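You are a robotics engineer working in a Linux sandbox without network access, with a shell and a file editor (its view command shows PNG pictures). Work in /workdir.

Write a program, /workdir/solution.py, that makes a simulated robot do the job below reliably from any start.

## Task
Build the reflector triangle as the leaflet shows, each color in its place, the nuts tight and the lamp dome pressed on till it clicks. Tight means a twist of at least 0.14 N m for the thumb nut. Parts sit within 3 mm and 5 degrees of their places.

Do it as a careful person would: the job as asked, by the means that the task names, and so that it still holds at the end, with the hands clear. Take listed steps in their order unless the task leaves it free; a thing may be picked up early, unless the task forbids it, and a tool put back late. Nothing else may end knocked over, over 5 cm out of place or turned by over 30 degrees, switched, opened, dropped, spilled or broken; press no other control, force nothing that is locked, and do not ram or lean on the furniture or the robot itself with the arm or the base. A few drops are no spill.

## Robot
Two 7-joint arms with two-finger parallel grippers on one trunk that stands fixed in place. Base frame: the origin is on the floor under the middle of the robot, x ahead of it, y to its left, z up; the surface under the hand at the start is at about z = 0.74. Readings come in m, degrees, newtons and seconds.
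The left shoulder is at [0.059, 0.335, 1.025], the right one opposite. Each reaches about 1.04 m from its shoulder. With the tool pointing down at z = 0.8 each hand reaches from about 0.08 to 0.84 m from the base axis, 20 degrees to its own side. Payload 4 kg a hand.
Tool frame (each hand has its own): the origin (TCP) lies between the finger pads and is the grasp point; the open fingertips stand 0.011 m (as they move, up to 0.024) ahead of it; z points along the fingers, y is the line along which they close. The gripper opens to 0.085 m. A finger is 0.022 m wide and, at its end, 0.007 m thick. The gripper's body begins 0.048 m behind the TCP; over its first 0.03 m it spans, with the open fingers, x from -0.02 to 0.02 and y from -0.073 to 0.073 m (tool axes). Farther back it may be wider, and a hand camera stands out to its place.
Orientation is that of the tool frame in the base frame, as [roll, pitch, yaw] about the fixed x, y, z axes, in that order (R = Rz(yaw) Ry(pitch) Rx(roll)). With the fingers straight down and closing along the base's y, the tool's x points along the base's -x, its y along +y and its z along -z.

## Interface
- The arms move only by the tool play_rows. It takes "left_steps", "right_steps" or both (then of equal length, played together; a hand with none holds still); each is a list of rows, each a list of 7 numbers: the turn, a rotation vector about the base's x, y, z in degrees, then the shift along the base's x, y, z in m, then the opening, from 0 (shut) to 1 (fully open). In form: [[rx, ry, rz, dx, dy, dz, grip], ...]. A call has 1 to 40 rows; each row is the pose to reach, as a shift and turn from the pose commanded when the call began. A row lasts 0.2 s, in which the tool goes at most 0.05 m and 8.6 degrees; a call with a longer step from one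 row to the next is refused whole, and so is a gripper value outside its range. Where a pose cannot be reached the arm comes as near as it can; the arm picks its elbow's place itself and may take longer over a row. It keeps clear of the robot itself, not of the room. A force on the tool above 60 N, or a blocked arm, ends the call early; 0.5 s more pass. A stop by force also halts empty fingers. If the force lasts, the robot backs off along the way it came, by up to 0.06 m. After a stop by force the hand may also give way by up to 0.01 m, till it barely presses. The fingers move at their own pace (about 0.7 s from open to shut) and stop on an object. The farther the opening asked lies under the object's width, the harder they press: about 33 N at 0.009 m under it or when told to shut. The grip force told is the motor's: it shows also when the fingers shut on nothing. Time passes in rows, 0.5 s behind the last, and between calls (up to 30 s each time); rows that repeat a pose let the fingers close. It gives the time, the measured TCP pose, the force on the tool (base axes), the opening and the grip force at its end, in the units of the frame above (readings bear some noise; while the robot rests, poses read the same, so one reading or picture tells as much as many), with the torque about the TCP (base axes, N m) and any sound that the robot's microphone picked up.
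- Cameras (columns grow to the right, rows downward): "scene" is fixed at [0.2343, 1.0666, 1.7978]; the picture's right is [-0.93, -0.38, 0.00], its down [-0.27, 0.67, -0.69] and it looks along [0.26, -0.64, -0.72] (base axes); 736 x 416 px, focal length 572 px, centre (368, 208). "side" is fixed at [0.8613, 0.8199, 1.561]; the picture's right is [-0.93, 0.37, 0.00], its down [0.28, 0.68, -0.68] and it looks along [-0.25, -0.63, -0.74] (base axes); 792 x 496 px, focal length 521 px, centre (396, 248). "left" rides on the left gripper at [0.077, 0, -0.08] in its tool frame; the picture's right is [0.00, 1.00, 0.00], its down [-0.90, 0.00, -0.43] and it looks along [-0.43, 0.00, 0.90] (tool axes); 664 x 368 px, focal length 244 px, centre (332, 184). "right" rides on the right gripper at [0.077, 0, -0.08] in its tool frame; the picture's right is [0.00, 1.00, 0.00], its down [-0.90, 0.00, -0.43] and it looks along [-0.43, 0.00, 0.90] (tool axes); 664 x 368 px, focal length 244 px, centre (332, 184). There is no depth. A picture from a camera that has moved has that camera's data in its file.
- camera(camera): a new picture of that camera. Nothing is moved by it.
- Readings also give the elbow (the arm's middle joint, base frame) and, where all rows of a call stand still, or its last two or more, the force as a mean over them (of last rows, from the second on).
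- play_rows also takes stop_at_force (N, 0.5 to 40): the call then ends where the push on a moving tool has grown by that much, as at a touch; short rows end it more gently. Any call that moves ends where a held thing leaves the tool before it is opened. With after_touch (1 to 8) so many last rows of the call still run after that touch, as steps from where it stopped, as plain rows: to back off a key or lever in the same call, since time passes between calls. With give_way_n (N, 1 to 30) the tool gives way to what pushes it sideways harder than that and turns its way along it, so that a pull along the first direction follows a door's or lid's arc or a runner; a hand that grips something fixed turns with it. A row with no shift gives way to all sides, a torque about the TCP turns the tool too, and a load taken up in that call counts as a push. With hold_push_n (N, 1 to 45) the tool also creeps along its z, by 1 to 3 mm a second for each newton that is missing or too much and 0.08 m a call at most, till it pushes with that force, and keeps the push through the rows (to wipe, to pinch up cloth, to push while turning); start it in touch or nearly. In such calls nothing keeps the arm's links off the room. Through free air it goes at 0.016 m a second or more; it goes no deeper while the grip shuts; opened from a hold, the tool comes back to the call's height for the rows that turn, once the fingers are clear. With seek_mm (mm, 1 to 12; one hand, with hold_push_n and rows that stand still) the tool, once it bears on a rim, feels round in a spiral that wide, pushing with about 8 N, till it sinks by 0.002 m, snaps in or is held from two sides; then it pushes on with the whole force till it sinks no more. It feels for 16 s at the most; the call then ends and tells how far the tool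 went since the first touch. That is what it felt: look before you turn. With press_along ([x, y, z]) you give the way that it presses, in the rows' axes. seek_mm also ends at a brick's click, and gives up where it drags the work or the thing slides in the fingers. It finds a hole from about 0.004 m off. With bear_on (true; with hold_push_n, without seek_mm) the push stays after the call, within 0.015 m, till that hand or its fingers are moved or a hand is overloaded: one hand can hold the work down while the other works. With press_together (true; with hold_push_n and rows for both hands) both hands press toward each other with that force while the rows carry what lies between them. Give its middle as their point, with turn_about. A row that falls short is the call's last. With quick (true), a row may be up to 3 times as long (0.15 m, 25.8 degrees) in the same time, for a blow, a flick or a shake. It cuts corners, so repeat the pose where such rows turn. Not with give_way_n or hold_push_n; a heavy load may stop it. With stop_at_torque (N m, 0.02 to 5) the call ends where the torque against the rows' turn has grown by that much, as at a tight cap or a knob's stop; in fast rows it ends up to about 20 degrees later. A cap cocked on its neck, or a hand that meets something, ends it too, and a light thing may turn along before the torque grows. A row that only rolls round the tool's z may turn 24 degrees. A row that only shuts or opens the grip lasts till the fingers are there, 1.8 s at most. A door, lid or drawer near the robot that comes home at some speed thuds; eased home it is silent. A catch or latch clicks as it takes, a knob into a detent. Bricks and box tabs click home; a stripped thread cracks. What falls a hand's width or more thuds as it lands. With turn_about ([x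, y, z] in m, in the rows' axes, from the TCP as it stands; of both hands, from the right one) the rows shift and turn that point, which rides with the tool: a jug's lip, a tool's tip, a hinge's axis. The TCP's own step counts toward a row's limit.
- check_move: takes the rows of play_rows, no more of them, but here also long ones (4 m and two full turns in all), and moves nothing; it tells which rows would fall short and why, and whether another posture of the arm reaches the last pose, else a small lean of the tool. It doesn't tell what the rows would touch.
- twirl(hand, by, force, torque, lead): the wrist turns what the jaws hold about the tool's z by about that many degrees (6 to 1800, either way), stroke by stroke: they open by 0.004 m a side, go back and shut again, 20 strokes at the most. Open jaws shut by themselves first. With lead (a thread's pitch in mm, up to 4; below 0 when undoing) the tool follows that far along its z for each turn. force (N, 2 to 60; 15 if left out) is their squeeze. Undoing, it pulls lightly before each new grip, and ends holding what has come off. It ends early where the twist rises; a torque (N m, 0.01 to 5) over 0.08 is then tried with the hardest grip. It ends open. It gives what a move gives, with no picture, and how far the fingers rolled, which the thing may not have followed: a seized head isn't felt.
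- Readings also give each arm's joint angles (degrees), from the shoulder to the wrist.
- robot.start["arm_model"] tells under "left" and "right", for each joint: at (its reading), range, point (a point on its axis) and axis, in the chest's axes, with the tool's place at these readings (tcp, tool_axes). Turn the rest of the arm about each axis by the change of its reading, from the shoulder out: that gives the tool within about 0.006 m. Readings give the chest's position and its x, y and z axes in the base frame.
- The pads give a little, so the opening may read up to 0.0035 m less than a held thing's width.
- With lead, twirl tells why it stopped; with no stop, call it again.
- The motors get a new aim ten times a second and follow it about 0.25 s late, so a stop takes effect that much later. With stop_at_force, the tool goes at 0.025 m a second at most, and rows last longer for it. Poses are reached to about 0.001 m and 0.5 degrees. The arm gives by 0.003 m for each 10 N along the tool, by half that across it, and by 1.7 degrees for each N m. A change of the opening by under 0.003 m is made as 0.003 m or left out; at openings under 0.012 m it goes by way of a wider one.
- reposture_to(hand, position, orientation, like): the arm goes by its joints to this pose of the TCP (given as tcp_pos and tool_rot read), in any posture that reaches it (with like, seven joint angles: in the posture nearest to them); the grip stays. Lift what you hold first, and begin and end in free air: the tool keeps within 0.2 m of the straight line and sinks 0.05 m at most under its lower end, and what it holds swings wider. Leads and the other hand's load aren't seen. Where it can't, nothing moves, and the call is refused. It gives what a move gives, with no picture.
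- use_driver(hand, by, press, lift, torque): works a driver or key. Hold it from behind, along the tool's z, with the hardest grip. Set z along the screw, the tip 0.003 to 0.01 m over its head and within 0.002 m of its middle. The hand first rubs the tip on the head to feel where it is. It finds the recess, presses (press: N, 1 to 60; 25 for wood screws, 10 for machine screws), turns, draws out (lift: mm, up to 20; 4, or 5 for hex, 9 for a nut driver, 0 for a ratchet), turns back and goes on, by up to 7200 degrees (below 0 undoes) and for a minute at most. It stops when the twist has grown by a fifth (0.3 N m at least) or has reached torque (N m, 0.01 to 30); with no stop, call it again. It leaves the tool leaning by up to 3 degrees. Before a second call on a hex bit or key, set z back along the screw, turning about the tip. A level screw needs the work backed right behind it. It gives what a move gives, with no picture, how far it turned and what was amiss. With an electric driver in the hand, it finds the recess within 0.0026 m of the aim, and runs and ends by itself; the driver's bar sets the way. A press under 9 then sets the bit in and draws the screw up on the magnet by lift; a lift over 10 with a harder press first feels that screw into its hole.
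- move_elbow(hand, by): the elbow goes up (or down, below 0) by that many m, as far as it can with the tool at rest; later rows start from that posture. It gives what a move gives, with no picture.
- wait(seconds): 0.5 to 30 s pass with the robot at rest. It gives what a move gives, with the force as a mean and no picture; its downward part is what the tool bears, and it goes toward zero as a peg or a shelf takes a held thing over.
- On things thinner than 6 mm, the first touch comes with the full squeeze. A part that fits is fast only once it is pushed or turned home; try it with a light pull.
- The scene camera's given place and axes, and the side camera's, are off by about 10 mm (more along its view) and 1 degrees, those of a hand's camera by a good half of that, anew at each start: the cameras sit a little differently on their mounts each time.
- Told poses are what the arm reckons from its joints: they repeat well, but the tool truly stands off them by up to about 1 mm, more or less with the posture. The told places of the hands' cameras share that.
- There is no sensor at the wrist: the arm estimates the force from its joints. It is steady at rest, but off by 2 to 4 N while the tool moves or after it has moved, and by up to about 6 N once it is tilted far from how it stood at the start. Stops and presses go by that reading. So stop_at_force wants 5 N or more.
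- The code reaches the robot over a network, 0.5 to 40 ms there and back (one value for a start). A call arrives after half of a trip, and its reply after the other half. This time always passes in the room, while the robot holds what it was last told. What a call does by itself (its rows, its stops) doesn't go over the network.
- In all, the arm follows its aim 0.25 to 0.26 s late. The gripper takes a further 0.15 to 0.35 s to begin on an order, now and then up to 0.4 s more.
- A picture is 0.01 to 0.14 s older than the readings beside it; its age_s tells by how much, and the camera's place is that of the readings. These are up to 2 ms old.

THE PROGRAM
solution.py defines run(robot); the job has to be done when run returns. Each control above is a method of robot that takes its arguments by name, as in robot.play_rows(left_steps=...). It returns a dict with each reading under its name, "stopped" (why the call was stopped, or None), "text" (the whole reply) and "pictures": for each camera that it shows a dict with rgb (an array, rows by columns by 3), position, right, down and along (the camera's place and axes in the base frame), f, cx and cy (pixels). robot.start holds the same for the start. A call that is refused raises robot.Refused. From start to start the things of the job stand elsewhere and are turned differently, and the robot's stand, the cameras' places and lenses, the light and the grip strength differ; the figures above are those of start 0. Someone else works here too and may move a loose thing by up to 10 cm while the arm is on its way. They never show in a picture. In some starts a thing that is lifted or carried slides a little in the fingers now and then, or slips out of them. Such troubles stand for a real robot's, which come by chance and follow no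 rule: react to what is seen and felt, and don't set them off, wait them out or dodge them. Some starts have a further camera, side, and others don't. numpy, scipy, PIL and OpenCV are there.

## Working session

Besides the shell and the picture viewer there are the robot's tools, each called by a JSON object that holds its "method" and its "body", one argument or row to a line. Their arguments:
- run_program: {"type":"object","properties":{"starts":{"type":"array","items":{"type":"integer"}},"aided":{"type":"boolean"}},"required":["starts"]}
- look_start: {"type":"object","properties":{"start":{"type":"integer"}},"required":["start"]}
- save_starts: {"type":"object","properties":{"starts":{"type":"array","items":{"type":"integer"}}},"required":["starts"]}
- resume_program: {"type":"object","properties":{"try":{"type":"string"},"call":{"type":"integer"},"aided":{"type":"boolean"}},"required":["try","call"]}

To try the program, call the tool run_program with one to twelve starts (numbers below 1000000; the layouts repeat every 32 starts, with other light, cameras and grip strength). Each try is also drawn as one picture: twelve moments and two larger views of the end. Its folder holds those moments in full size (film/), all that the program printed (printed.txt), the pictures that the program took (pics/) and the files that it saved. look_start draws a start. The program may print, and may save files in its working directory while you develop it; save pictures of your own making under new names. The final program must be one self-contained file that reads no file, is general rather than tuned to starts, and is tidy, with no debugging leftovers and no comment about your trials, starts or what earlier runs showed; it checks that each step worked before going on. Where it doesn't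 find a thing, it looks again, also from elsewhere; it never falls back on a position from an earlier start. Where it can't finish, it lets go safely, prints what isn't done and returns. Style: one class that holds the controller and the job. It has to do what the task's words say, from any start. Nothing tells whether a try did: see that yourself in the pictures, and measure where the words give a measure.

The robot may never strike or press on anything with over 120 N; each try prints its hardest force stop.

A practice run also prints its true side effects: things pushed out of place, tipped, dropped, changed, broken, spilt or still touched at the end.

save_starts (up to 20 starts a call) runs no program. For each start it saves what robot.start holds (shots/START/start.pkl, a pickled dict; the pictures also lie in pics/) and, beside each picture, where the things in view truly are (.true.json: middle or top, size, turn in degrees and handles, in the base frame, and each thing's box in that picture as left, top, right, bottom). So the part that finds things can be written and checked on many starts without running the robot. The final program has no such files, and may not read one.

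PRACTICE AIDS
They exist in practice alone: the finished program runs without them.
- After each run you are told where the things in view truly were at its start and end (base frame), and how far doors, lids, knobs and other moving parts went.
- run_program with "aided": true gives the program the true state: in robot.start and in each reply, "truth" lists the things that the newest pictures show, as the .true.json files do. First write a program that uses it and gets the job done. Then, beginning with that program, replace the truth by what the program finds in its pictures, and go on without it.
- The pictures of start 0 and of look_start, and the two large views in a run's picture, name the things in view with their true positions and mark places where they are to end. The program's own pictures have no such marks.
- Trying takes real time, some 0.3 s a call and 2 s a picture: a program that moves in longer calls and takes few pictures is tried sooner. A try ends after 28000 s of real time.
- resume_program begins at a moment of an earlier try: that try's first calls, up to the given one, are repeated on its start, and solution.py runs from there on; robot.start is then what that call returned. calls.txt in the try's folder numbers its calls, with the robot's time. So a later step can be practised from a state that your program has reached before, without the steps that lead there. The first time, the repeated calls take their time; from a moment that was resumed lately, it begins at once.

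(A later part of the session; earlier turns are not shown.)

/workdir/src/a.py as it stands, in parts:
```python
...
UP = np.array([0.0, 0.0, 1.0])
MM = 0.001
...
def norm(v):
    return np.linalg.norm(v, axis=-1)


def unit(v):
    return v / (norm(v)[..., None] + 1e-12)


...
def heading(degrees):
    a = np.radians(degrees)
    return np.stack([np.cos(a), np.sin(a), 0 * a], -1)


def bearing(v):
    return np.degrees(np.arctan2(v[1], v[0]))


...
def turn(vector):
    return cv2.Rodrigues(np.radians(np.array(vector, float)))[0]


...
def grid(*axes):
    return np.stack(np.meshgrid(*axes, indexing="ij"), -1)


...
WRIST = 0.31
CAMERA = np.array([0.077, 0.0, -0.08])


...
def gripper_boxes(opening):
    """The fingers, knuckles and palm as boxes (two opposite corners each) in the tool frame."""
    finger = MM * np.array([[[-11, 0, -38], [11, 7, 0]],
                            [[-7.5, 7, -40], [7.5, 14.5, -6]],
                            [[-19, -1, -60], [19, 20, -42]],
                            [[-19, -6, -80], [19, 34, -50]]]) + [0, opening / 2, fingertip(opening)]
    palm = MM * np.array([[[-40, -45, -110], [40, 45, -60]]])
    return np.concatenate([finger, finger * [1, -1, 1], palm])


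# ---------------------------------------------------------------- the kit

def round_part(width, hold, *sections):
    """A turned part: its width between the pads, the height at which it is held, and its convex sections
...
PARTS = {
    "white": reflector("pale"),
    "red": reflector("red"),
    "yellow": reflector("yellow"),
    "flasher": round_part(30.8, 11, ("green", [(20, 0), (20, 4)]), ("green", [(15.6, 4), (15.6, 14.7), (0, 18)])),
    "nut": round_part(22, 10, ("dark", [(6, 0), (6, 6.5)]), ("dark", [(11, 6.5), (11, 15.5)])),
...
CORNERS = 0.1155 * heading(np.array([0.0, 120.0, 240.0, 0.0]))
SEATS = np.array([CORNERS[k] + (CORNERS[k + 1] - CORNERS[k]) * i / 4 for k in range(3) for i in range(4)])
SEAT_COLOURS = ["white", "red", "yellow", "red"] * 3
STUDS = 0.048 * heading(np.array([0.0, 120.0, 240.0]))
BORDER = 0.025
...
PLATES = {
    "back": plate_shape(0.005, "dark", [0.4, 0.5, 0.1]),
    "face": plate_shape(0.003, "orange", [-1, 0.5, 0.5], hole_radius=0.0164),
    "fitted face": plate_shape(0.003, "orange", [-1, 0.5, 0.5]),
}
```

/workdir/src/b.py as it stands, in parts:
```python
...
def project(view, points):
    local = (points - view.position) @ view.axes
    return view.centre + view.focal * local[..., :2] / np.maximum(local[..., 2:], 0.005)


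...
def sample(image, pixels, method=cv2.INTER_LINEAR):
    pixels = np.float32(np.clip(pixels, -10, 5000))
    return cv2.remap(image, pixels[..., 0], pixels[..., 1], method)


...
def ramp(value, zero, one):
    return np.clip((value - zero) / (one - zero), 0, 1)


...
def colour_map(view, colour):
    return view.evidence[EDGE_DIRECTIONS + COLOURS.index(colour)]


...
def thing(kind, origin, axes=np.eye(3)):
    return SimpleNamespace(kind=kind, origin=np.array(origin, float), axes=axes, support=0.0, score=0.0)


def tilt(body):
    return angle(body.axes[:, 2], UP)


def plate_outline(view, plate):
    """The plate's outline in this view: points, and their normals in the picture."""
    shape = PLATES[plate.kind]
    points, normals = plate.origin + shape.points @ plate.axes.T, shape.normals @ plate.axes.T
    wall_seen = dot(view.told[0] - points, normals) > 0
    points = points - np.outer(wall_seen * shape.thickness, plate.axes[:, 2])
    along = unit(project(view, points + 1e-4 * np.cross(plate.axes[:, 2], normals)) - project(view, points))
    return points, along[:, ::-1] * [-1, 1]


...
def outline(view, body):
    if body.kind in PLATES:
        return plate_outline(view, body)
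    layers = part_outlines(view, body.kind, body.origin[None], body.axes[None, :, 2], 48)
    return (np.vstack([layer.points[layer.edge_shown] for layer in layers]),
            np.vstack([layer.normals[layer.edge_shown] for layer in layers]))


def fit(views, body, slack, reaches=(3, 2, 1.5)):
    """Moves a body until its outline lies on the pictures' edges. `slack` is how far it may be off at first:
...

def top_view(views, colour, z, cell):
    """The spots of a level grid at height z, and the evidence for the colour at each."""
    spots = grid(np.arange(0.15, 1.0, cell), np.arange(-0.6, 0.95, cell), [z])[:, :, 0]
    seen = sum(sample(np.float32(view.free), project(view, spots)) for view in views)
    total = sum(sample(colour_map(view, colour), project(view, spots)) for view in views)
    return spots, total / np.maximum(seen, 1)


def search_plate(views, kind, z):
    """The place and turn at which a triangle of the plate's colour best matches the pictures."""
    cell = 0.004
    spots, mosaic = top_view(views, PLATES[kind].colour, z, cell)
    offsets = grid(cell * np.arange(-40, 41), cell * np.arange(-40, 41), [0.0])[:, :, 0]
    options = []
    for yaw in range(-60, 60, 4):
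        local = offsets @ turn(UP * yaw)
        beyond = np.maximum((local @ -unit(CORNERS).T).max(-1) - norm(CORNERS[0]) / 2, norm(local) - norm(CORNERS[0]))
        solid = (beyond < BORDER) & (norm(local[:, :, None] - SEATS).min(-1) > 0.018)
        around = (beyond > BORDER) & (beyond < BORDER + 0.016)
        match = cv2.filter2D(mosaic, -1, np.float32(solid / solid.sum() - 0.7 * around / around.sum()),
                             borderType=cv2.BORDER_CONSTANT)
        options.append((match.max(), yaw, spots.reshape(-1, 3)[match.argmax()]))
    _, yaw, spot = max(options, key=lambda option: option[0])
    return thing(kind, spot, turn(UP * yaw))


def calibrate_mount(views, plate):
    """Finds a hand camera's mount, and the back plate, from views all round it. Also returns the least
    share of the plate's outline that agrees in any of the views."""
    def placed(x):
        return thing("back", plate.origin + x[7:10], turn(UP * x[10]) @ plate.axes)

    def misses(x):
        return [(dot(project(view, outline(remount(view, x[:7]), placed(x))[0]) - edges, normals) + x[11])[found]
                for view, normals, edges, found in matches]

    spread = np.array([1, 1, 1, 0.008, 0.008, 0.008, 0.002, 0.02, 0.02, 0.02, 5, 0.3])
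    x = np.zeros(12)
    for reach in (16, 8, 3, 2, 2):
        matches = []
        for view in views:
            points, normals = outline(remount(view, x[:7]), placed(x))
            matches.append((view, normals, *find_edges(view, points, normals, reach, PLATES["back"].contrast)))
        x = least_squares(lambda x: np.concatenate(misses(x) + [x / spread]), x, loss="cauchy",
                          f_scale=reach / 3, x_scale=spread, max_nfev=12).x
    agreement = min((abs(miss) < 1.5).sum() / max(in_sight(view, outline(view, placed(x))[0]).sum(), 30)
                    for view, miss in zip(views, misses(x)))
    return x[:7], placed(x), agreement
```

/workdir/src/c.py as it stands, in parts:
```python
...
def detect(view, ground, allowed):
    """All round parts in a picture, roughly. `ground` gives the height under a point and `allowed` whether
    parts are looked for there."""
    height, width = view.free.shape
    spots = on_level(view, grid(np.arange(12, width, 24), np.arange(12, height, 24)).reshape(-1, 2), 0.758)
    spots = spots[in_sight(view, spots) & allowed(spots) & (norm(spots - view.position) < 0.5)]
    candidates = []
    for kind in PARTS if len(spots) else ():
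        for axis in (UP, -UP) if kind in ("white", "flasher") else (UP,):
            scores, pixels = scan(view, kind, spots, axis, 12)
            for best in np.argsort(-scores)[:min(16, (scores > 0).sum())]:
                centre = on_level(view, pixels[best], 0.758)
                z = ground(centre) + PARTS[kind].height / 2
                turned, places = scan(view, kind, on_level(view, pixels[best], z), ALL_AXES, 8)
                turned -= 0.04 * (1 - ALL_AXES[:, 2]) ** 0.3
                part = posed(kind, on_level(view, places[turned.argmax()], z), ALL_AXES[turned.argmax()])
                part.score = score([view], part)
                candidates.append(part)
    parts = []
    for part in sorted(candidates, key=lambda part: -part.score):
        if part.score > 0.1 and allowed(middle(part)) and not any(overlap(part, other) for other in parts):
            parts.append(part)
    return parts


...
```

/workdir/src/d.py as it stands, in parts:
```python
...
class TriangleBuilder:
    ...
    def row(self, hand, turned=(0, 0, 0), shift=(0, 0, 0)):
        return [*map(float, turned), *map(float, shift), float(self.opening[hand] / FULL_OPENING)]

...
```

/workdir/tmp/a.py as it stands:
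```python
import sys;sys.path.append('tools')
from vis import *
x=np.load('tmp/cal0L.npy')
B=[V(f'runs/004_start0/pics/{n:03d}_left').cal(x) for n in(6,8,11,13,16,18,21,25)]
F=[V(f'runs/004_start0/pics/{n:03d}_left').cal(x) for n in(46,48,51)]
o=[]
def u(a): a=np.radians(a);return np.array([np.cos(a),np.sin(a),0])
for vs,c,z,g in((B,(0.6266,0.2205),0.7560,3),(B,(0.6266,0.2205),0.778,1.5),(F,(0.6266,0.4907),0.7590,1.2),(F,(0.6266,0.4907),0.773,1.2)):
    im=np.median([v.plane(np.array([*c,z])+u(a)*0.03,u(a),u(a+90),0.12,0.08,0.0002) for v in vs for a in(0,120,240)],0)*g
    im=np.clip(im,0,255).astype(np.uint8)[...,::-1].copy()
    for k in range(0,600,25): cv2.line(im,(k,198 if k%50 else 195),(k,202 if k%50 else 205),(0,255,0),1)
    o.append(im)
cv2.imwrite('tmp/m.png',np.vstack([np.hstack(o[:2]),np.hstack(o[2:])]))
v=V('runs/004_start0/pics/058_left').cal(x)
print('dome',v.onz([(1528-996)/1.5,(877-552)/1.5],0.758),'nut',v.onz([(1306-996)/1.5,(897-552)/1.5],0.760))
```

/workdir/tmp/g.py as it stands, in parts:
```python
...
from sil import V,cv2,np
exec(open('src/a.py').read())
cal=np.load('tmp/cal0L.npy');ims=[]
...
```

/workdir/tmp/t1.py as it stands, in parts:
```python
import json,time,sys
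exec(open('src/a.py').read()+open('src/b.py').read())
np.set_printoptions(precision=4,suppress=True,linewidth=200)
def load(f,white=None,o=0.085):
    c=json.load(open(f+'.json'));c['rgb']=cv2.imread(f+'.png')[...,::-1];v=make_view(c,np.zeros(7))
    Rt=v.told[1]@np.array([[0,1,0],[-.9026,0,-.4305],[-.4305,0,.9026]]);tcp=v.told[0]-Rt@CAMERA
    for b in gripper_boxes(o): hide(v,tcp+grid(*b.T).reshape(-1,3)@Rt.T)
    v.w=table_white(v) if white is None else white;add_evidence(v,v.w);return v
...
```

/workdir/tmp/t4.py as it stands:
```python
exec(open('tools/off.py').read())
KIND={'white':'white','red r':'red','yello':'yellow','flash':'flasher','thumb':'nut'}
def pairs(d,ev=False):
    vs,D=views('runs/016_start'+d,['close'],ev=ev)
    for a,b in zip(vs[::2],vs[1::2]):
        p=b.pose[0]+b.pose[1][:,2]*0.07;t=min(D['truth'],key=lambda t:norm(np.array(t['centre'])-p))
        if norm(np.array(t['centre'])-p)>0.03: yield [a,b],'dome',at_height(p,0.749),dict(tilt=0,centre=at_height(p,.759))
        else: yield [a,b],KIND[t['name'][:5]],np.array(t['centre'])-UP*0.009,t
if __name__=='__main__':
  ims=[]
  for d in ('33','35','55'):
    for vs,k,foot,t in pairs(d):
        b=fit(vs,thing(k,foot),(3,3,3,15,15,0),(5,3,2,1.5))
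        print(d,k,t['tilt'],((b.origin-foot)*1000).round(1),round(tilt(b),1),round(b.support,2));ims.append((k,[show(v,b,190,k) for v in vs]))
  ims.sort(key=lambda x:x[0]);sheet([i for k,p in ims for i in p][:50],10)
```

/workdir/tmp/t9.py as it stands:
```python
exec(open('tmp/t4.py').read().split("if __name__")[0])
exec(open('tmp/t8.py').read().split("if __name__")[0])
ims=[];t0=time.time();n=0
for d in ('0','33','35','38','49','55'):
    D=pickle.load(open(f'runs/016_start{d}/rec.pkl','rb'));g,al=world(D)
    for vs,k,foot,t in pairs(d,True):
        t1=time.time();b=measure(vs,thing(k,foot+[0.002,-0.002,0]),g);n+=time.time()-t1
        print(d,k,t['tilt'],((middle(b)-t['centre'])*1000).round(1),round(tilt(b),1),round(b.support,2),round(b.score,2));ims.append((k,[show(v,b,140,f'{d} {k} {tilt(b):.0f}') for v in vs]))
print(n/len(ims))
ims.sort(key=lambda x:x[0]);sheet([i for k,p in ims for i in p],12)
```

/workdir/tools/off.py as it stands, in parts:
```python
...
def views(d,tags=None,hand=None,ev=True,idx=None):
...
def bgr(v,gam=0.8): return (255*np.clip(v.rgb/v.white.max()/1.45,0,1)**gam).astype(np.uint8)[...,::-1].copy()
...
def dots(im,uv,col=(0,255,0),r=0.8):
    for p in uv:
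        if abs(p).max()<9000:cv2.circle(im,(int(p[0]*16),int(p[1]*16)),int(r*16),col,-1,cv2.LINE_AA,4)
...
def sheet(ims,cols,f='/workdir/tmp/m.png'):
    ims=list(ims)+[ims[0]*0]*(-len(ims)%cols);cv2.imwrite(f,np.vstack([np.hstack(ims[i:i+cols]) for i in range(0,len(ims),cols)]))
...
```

View /workdir/tmp/m.png

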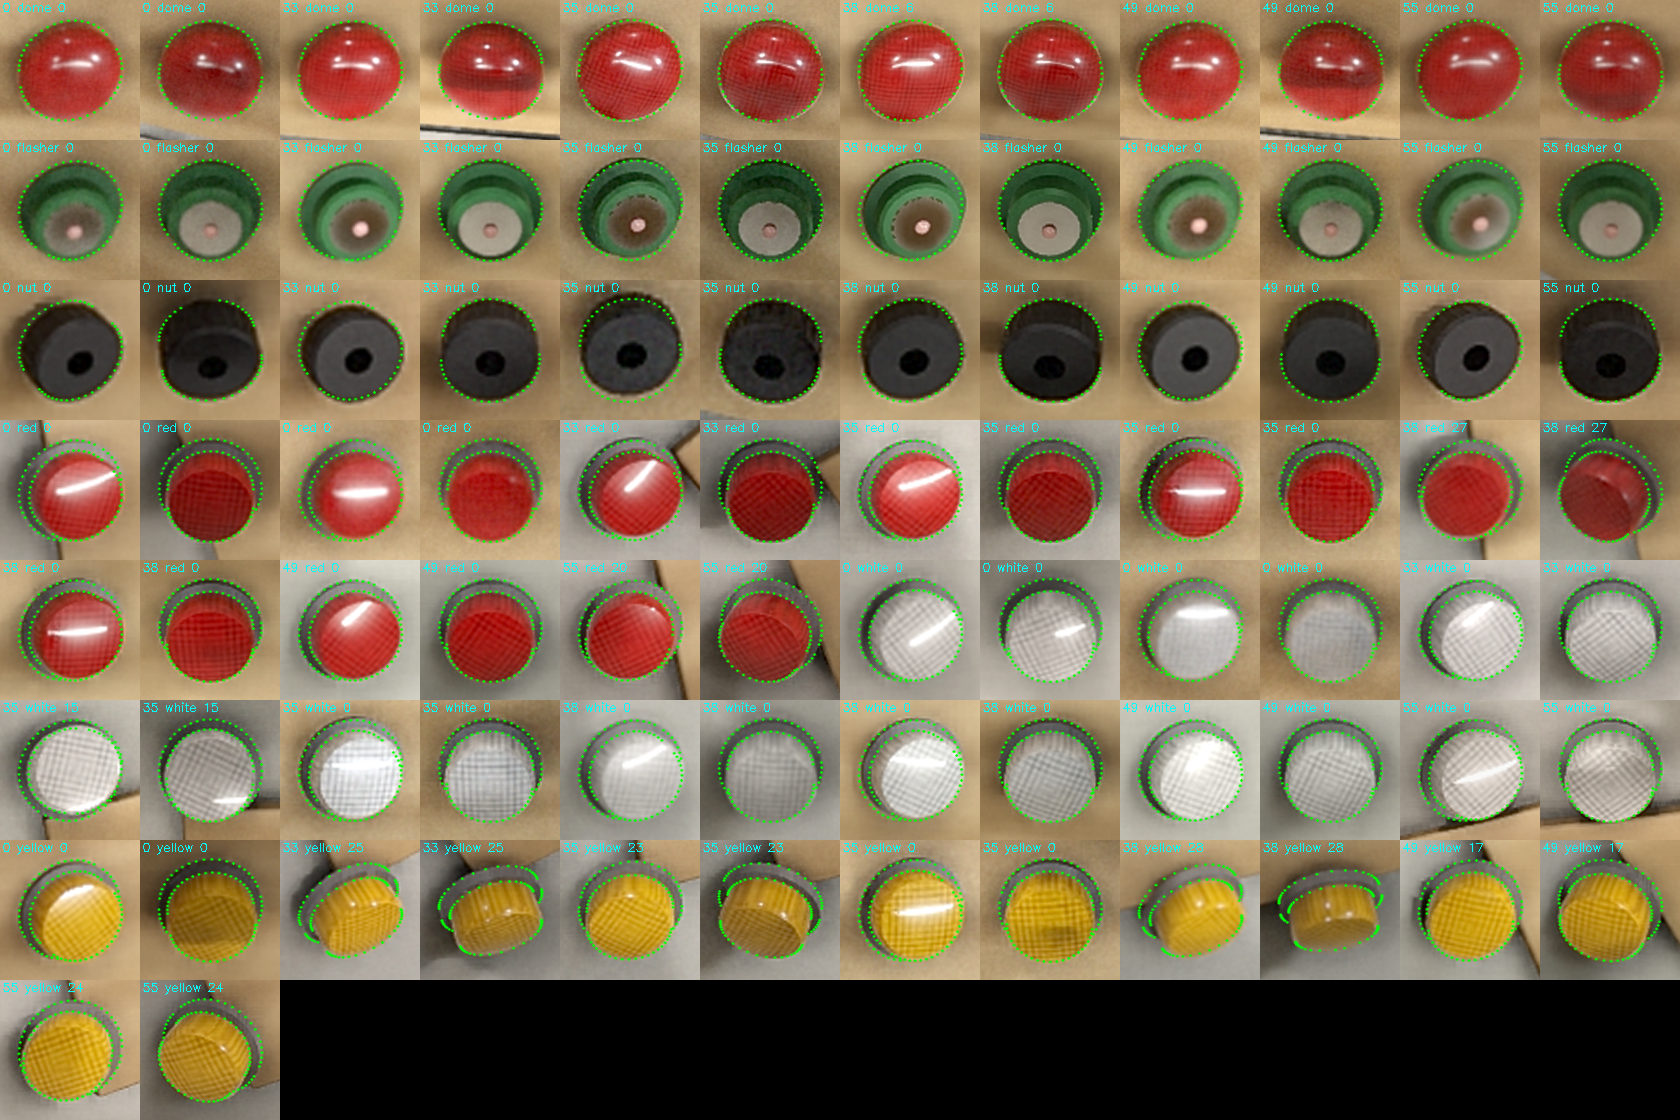

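```bash
cd /workdir; cat > tmp/t10.py <<'E'
exec(open('tools/off.py').read())
def find_board(views, plate):
    spots, wood = top_view(views, "wood", plate.origin[2] - 0.005, 0.002)
    gain = wood - top_view(views, "pale", plate.origin[2] - 0.005, 0.002)[1] - 0.3
    seed = np.unravel_index(norm(spots - plate.origin).argmin(), gain.shape)
    low, high = np.array(seed) - 40, np.array(seed) + 60
    for axis in (1, 0, 1, 0):
        running = np.cumsum(np.moveaxis(gain, axis, 0)[:, low[1 - axis]:high[1 - axis]].sum(1))
        low[axis], high[axis] = running[:seed[axis]].argmin(), seed[axis] + running[seed[axis]:].argmax()
    return np.array([spots[tuple(low)], spots[tuple(high)]]) + [0.001, 0.001, 0],gain
ims=[]
for d in ('0','33','35','38','49','55'):
    vs,D=views('runs/016_start'+d,['survey']);pl=thing('back',*D['plate'])
    b,g=find_board(vs,pl);print(d,(b-pl.origin).round(3).tolist())
    ims.append(cv2.resize(np.uint8(np.clip(128+55*g,0,255)),None,fx=.7,fy=.7))
    f=search_plate(vs,'face',0.76);f=fit([v for v in vs if v.hand=='left'],f,(6,6,4,4,4,4),(5,3,2,1.5));t=[t for t in D['truth'] if 'face' in t['name']][0];print('   ',f.origin,bearing(f.axes[:,0]),tilt(f),f.support,t['centre'],t['tilt'],t.get('turn'))
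sheet(ims,3)
E
python3 tmp/t10.py
```

```text
0 [[-0.132, -0.409, -0.005], [0.188, 0.409, -0.005]]
    [0.624  0.4935 0.7609] 0.30966040800056904 0.2229923425156521 0.673702726473175 [0.656, 0.49, 0.765] 0 None
33 [[-0.132, -0.408, -0.005], [0.19, 0.41, -0.005]]
    [0.5284 0.3222 0.7608] -27.31080451128339 0.23521327791594704 0.9276218611521418 [0.529, 0.35, 0.765] 0 None
35 [[-0.132, -0.411, -0.005], [0.188, 0.407, -0.005]]
    [0.5151 0.5476 0.7601] -60.22617090334977 6.577482243256656 0.6916010498687664 [0.487, 0.547, 0.762] 6 None
38 [[-0.131, -0.408, -0.005], [0.189, 0.412, -0.005]]
    [0.505  0.5058 0.7614] 48.674411688900065 5.991337081038521 0.8854748603351955 [0.476, 0.511, 0.761] 6 None
49 [[-0.131, -0.409, -0.005], [0.189, 0.407, -0.005]]
    [0.5151 0.3505 0.7591] -20.397501868451666 4.774223885718425 0.9787234042553191 [0.511, 0.379, 0.765] 5 None
55 [[-0.132, -0.407, -0.005], [0.188, 0.409, -0.005]]
    [0.5154 0.4681 0.7606] 28.98580008282675 5.36545659832679 0.8150943396226416 [0.517, 0.438, 0.765] 5 None
```

View /workdir/tmp/m.png

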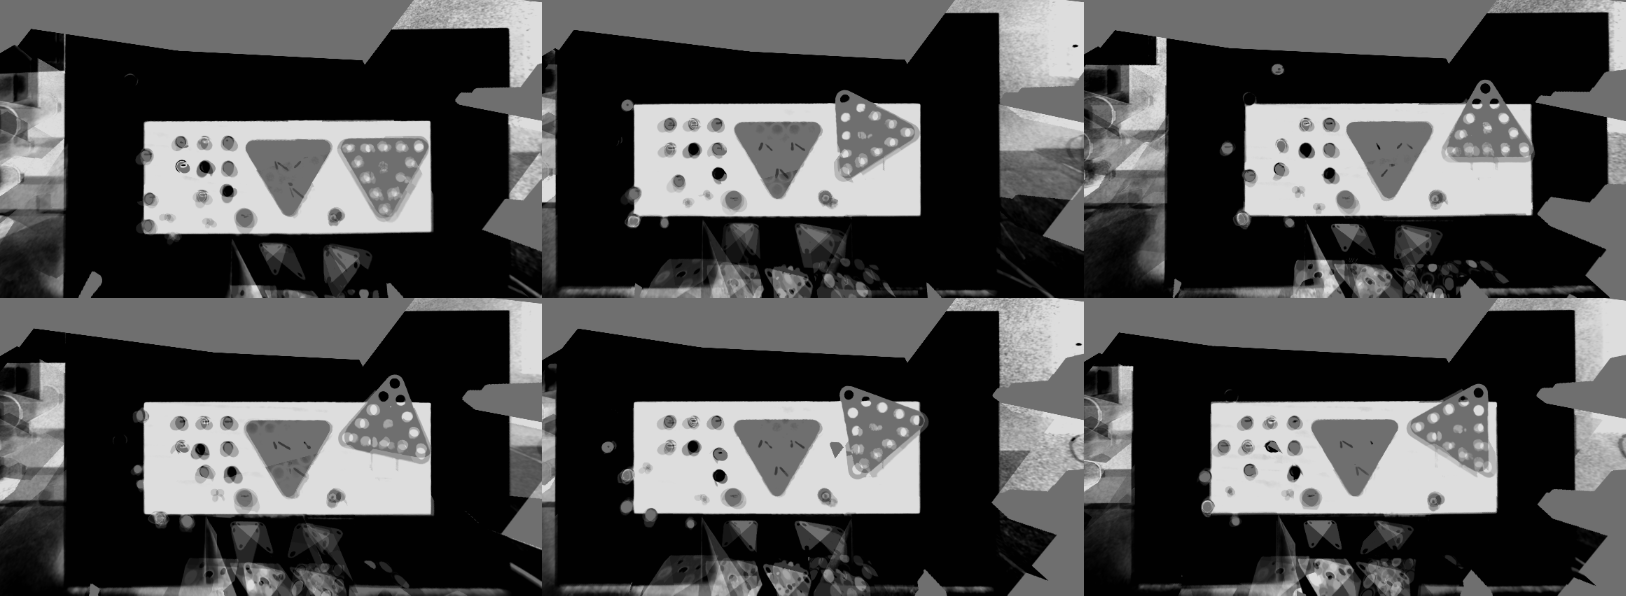

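```bash
cd /workdir
python3 - <<'E'
import pickle
S=pickle.load(open('shots/0/start.pkl','rb'))
m=S['arm_model']['left'];print(m.keys() if isinstance(m,dict) else m)
print(m)
print(S.keys())
E
head -30 runs/016_start33/log.txt | cut -c1-170; head -5 runs/016_start33/calls.txt | cut -c1-200; grep -h -i "heard" runs/015_start0/*.txt | head -3 | cut -c1-600
```

```text
dict_keys(['at', 'range', 'point', 'axis', 'slides', 'tcp', 'tool_axes'])
{'at': [-12.63, 18.72, -50.79, 83.74, 14.45, 84.26, 141.87], 'range': [[-175.0, 175.0], [-126.0, 126.0], [-175.0, 175.0], [2.0, 145.0], [-175.0, 175.0], [-117.0, 117.0], [-175.0, 175.0]], 'point': [[0.06, 0.33, -0.1284], [0.0588, 0.3352, 0.0], [0.1233, 0.3562, 0.1993], [0.1855, 0.366, 0.4001], [0.3451, 0.2331, 0.3812], [0.4279, 0.168, 0.3708], [0.428, 0.1676, 0.2033]], 'axis': [[0.0, 0.0, -1.0], [-0.2186, 0.9758, 0.0], [0.3131, 0.0701, 0.9471], [0.5779, 0.7773, -0.2486], [0.7833, -0.6138, -0.0983], [0.6168, 0.7872, -0.0004], [0.0011, -0.0014, -1.0]], 'slides': [False, False, False, False, False, False, False], 'tcp': [0.4282, 0.1674, 0.0613], 'tool_axes': [[-1.0, -0.0008, -0.0011], [-0.0008, 1.0, -0.0014], [0.0011, -0.0014, -1.0]]}
dict_keys(['stopped', 'text', 'clock', 'left_tcp_pos', 'left_tool_rot', 'left_ft_force', 'left_torque', 'left_opening', 'left_grip_force', 'left_joint angles', 'left_elbow', 'right_tcp_pos', 'right_tool_rot', 'right_ft_force', 'right_torque', 'right_opening', 'right_grip_force', 'right_joint angles', 'right_elbow', 'chest position', 'chest axes', 'pictures', 'arm_model'])
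cal right 6.1 [0.5902 0.0513 1.0037] [26.0, 59.9, -53.6, 26.6, 45.4, 102.6, 138.8] [0.3879, -0.179, 1.24]
cal right 8.1 [0.5629 0.0754 0.8851] [28.3, 48.9, -37.3, 78.1, 59.1, 58.2, 93.9] [0.3399, -0.1869, 1.304]
cal right 10.3 [0.5756 0.0236 0.8823] [19.4, 56.2, -38.3, 56.2, 31.7, 76.5, 76.6] [0.3899, -0.2209, 1.262]
cal right 12.5 [ 0.6059 -0.0271  0.8484] [-6.4, 53.3, -42.6, 84.3, 12.5, 35.5, 50.9] [0.3921, -0.3751, 1.28]
cal right 14.9 [0.5526 0.0632 0.8815] [35.2, 52.2, -8.5, 55.5, 7.3, 72.7, -24.8] [0.3342, -0.143, 1.284]
cal right 16.9 [0.4944 0.1357 0.8394] [74.0, 51.3, 21.2, 80.1, 25.6, 42.9, -91.7] [0.1559, -0.014, 1.2859]
cal right 19.7 [0.5467 0.0631 0.887 ] [32.7, 47.6, 2.2, 65.3, -18.1, 64.5, -95.3] [0.3252, -0.1667, 1.3081]
cal right 27.9 [ 0.5611 -0.1523  1.0031] [-5.9, 41.2, -51.7, 69.1, 31.2, 83.3, 128.7] [0.3309, -0.3661, 1.3448]
cal right 30.1 [0.5678 0.0751 0.884 ] [28.6, 49.4, -36.5, 76.7, 58.2, 58.7, 94.6] [0.3411, -0.1842, 1.3022]
cal right 32.3 [0.5805 0.0211 0.8819] [19.4, 56.3, -37.7, 55.9, 31.5, 76.2, 77.1] [0.3901, -0.2211, 1.2617]
cal right 34.5 [ 0.6094 -0.0274  0.8466] [-6.7, 53.8, -43.1, 84.3, 13.9, 35.0, 49.9] [0.3938, -0.3759, 1.277]
cal right 37.0 [0.5576 0.0625 0.8814] [34.3, 52.8, -9.5, 54.4, 7.8, 73.2, -25.1] [0.339, -0.1459, 1.2801]
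cal right 39.0 [0.5003 0.1337 0.838 ] [73.6, 51.8, 21.8, 79.3, 24.5, 43.1, -90.7] [0.1589, -0.0129, 1.2829]
cal right 41.6 [0.5518 0.0633 0.8852] [33.0, 48.4, 3.2, 64.0, -18.7, 65.4, -95.9] [0.3268, -0.1629, 1.3041]
right [ 0.3052  0.6058 -1.1344 -0.0048 -0.0056 -0.0057  0.0078] [0.5766 0.0712 0.7542] 0.25555243288136137 [122.8125 118.4062 110.5625] 49.95306181907654
survey right 49.6 [ 0.7275 -0.1407  0.9616] [0.8, 52.4, -41.1, 51.2, 35.5, 71.5, 132.7] [0.3909, -0.332, 1.2851]
survey right 51.6 [ 0.7093 -0.3875  0.9643] [-19.8, 51.6, -40.2, 50.4, 31.8, 79.7, 139.6] [0.3662, -0.4471, 1.289]
survey right 53.0 [ 0.5661 -0.3392  0.9647] [-26.2, 37.6, -45.1, 80.0, 27.4, 73.2, 129.9] [0.2839, -0.4481, 1.3611]
survey right 55.0 [ 0.4178 -0.2024  0.9644] [-21.8, 24.8, -56.7, 103.6, 22.4, 64.2, 129.0] [0.216, -0.4011, 1.4092]
close right 57.8 [ 0.7595 -0.4058  0.8528] [-17.9, 64.0, -37.8, 44.0, 35.1, 72.9, 142.3] [0.4159, -0.4522, 1.2129]
close right 59.5 [ 0.7662 -0.3412  0.8132] [-12.5, 66.3, -36.2, 46.2, 35.7, 68.2, 135.7] [0.4332, -0.4189, 1.197]
close right 63.4 [ 0.4271 -0.4207  0.8491] [-42.5, 31.7, -39.9, 115.2, 30.0, 43.1, 119.3] [0.2161, -0.4818, 1.385]
close right 64.5 [ 0.4493 -0.3574  0.8067] [-30.3, 38.6, -37.9, 114.4, 36.8, 40.0, 115.7] [0.2811, -0.467, 1.356]
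close right 66.7 [ 0.5381 -0.4669  0.849 ] [-39.9, 44.2, -40.1, 91.5, 32.5, 56.2, 132.0] [0.278, -0.5219, 1.329]
close right 67.9 [ 0.5511 -0.3993  0.8071] [-29.9, 47.5, -36.8, 93.5, 35.0, 51.2, 121.8] [0.323, -0.489, 1.3119]
close right 70.7 [ 0.7154 -0.1961  0.856 ] [0.1, 65.1, -40.4, 41.3, 36.2, 82.5, 141.9] [0.44, -0.3362, 1.2059]
close right 71.8 [ 0.6981 -0.1328  0.8159] [4.7, 66.1, -39.2, 47.2, 36.8, 75.3, 134.3] [0.4418, -0.3059, 1.1992]
cal left 79.0 [0.5892 0.2045 1.0042] [7.3, 34.8, -11.2, 66.4, 6.5, 79.5, 146.6] [0.298, 0.3049, 1.371]
cal left 80.9 [0.5576 0.0623 0.8893] [40.1, 34.0, 2.5, 96.3, 30.0, 37.6, 106.9] [0.2429, 0.182, 1.3739]
cal left 83.8 [0.633  0.0805 0.8877] [23.0, 50.7, -1.3, 56.8, 1.2, 72.5, 93.1] [0.3619, 0.2079, 1.2921]
1 3.5 s play_rows
2 6.1 s play_rows
3 6.1 s camera
4 8.1 s play_rows
5 8.1 s camera
press t 256.7 [0.6317, 0.2157, 0.7966] [-179.8, 10.5, -179.8] F [-9.3, 3.4, 26.4] op 0.0488 32.8 q7 115.9 heard: snap
```

```bash
cd /workdir; cp -r src tmp/src_v0; python3 - <<'E'
import re
a=open('src/a.py').read()
a=a.replace('''CAMERA = np.array([0.077, 0.0, -0.08])
''','''PADS = 0.018
CAMERA = np.array([0.077, 0.0, -0.08])
CAMERA_AND_WRIST = MM * np.array([[[40, -45, -120], [100, 45, -68]], [[-50, -50, -360], [50, 50, -110]]])
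''')
a=a.replace('''    return np.concatenate([finger, finger * [1, -1, 1], palm])
''','''    return np.concatenate([finger, finger * [1, -1, 1], palm])


def box_corners(boxes):
    return np.where(grid([0, 1], [0, 1], [0, 1]).reshape(8, 3), boxes[:, :1], boxes[:, 1:])
''')
a+='''
COLLAR = round_part(42.8, 9, ("orange", [(21, 0), (21, 14)]))
FACE_HEIGHT = 0.009


def make_slots():
    """Where each part goes, from the back plate's top and in the leaflet's order. A part sinks by `depth`
    into its place if it is no more than `play` off."""
    table = [(kind, seat, 4, 1.2) for kind in ("white", "red", "yellow")
             for seat, colour in zip(SEATS, SEAT_COLOURS) if colour == kind]
    table += [("flasher", 0 * UP, 4, 1.0), ("face", FACE_HEIGHT * UP, 20, 0.6)]
    table += [("nut", stud + 0.015 * UP, 11, 0.9) for stud in STUDS] + [("dome", 0.016 * UP, 6.7, 0.5)]
    return [SimpleNamespace(kind=kind, offset=offset, depth=depth * MM, play=play * MM, filled=False,
                            fast=kind not in ("nut", "dome")) for kind, offset, depth, play in table]
'''
open('src/a.py','w').write(a.replace('}\n\nCOLLAR','}\nCOLLAR'))
b=open('src/b.py').read()
b=b.replace('''def plate_outline(view, plate):''','''def beyond(plate, points):
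    """How far the points lie outside a plate's outline."""
    flat = ((points - plate.origin) @ plate.axes)[..., :2]
    radius = norm(CORNERS[0])
    return np.maximum((flat @ -unit(CORNERS)[:, :2].T).max(-1) - radius / 2, norm(flat) - radius) - BORDER


def revolved(profile):
    return (profile[:, None, :1] * heading(np.arange(0, 360, 22.5)) + profile[:, None, 1:] * UP).reshape(-1, 3)


def surface(body):
    """Points on the edges of a body."""
    if body.kind in PARTS:
        points = [revolved(PARTS[body.kind].profile)]
    elif body.kind == "back":
        points = [PLATES["back"].points, SEATS] + [stud + revolved(MM * np.array([(3, 14), (3, 26)])) for stud in STUDS]
    else:
        points = [PLATES["back"].points, SEATS, revolved(COLLAR.profile)]
    return body.origin + np.vstack(points) @ body.axes.T


def plate_outline(view, plate):''')
old=b[b.index("        local = offsets @ turn(UP * yaw)"):b.index("        match = cv2.filter2D")]
b=b.replace(old,'''        outside = beyond(thing(kind, 0 * UP, turn(UP * yaw)), offsets)
        solid = (outside < 0) & (norm(offsets[:, :, None] - SEATS @ turn(-UP * yaw)).min(-1) > 0.018)
        around = (outside > 0) & (outside < 0.016)
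''')
b=b.replace('''def top_view(views, colour, z, cell):
    """The spots of a level grid at height z, and the evidence for the colour at each."""
    spots = grid(np.arange(0.15, 1.0, cell), np.arange(-0.6, 0.95, cell), [z])[:, :, 0]
    seen = sum(sample(np.float32(view.free), project(view, spots)) for view in views)
    total = sum(sample(colour_map(view, colour), project(view, spots)) for view in views)
    return spots, total / np.maximum(seen, 1)
''','''# ---------------------------------------------------------------- finding the plates, the board and the leaflet

def level_grid(z, cell):
    return grid(np.arange(0.15, 1.0, cell), np.arange(-0.6, 0.95, cell), [z])[:, :, 0]


def mosaic(views, colour, spots):
    """The evidence for a colour at each spot of a grid."""
    seen = sum(sample(np.float32(view.free), project(view, spots)) for view in views)
    return sum(sample(colour_map(view, colour), project(view, spots)) for view in views) / np.maximum(seen, 1)
''')
b=b.replace('''    spots, mosaic = top_view(views, PLATES[kind].colour, z, cell)
''','''    spots = level_grid(z, cell)
    coloured = mosaic(views, PLATES[kind].colour, spots)
''').replace("cv2.filter2D(mosaic,","cv2.filter2D(coloured,")
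b=b.replace('''def calibrate_mount(''','''def find_board(views, plate):
    """The near right and far left corners of the wooden board's top."""
    spots = level_grid(plate.origin[2] - PLATES["back"].thickness, 0.002)
    gain = mosaic(views, "wood", spots) - mosaic(views, "pale", spots) - 0.3
    seed = np.array(np.unravel_index(norm(spots - plate.origin).argmin(), gain.shape))
    low, high = seed - 40, seed + 60
    for axis in (1, 0, 1, 0):
        running = np.cumsum(np.moveaxis(gain, axis, 0)[:, low[1 - axis]:high[1 - axis]].sum(1))
        low[axis], high[axis] = running[:seed[axis]].argmin(), seed[axis] + running[seed[axis]:].argmax()
    return np.array([spots[tuple(low)], spots[tuple(high)]]) + [MM, MM, 0]


LEAFLET_SLOPE = np.array([0.5, 0.0, 0.866])
LEAFLET_HALF = np.array([0.0, 0.215, 0.0])
BOARD_THICKNESS = 0.009


def find_leaflet(views, board):
    """The middle of the foot of the leaflet behind the board, from the two orange pictures in its lowest row."""
    feet = grid([board[1, 0] + 0.008], np.arange(board[0, 1], board[1, 1], 0.002), [board[1, 2] - BOARD_THICKNESS])[0]
    spots = feet + np.arange(0.025, 0.075, 0.002)[:, None] * LEAFLET_SLOPE
    printed = np.maximum(mosaic(views, "orange", spots), mosaic(views, "red", spots)).mean(1) + 1
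    pictures = ramp(abs(abs(np.arange(-75, 76)) - 49), 22, 0)
    return feet[np.correlate(printed, pictures, "same").argmax(), 0]


def calibrate_mount(''')
open('src/b.py','w').write(b)
c=open('src/c.py').read()
c=c.replace("part.score > 0.1 and","part.score > 0.25 and")
open('src/c.py','w').write(c)
E
cat > tmp/t11.py <<'E'
exec(open('tools/off.py').read())
ims=[]
for d in ('0','33','35','38','49','55'):
    vs,D=views('runs/016_start'+d,['survey']);pl=thing('back',*D['plate'])
    b=find_board(vs,pl);l=find_leaflet(vs,b);print(d,l-pl.origin)
    for v in [vs[0],vs[6]]:
        im=bgr(v);P=(l+grid([-1,1],np.arange(0,.28,.01))@np.array([LEAFLET_HALF,LEAFLET_SLOPE])).reshape(-1,3);dots(im,project(v,P),r=1.5);ims.append(cv2.resize(im,None,fx=.62,fy=.62,interpolation=cv2.INTER_AREA))
sheet(ims,4)
E
python3 tmp/t11.py
```

```text
0 [ 0.1962  0.0526 -0.014 ]
33 [ 0.1984 -0.0023 -0.014 ]
35 [ 0.1963 -0.0285 -0.014 ]
38 [ 0.1974 -0.0205 -0.014 ]
49 [ 0.1971 -0.0027 -0.014 ]
55 [ 0.196  -0.0033 -0.014 ]
```

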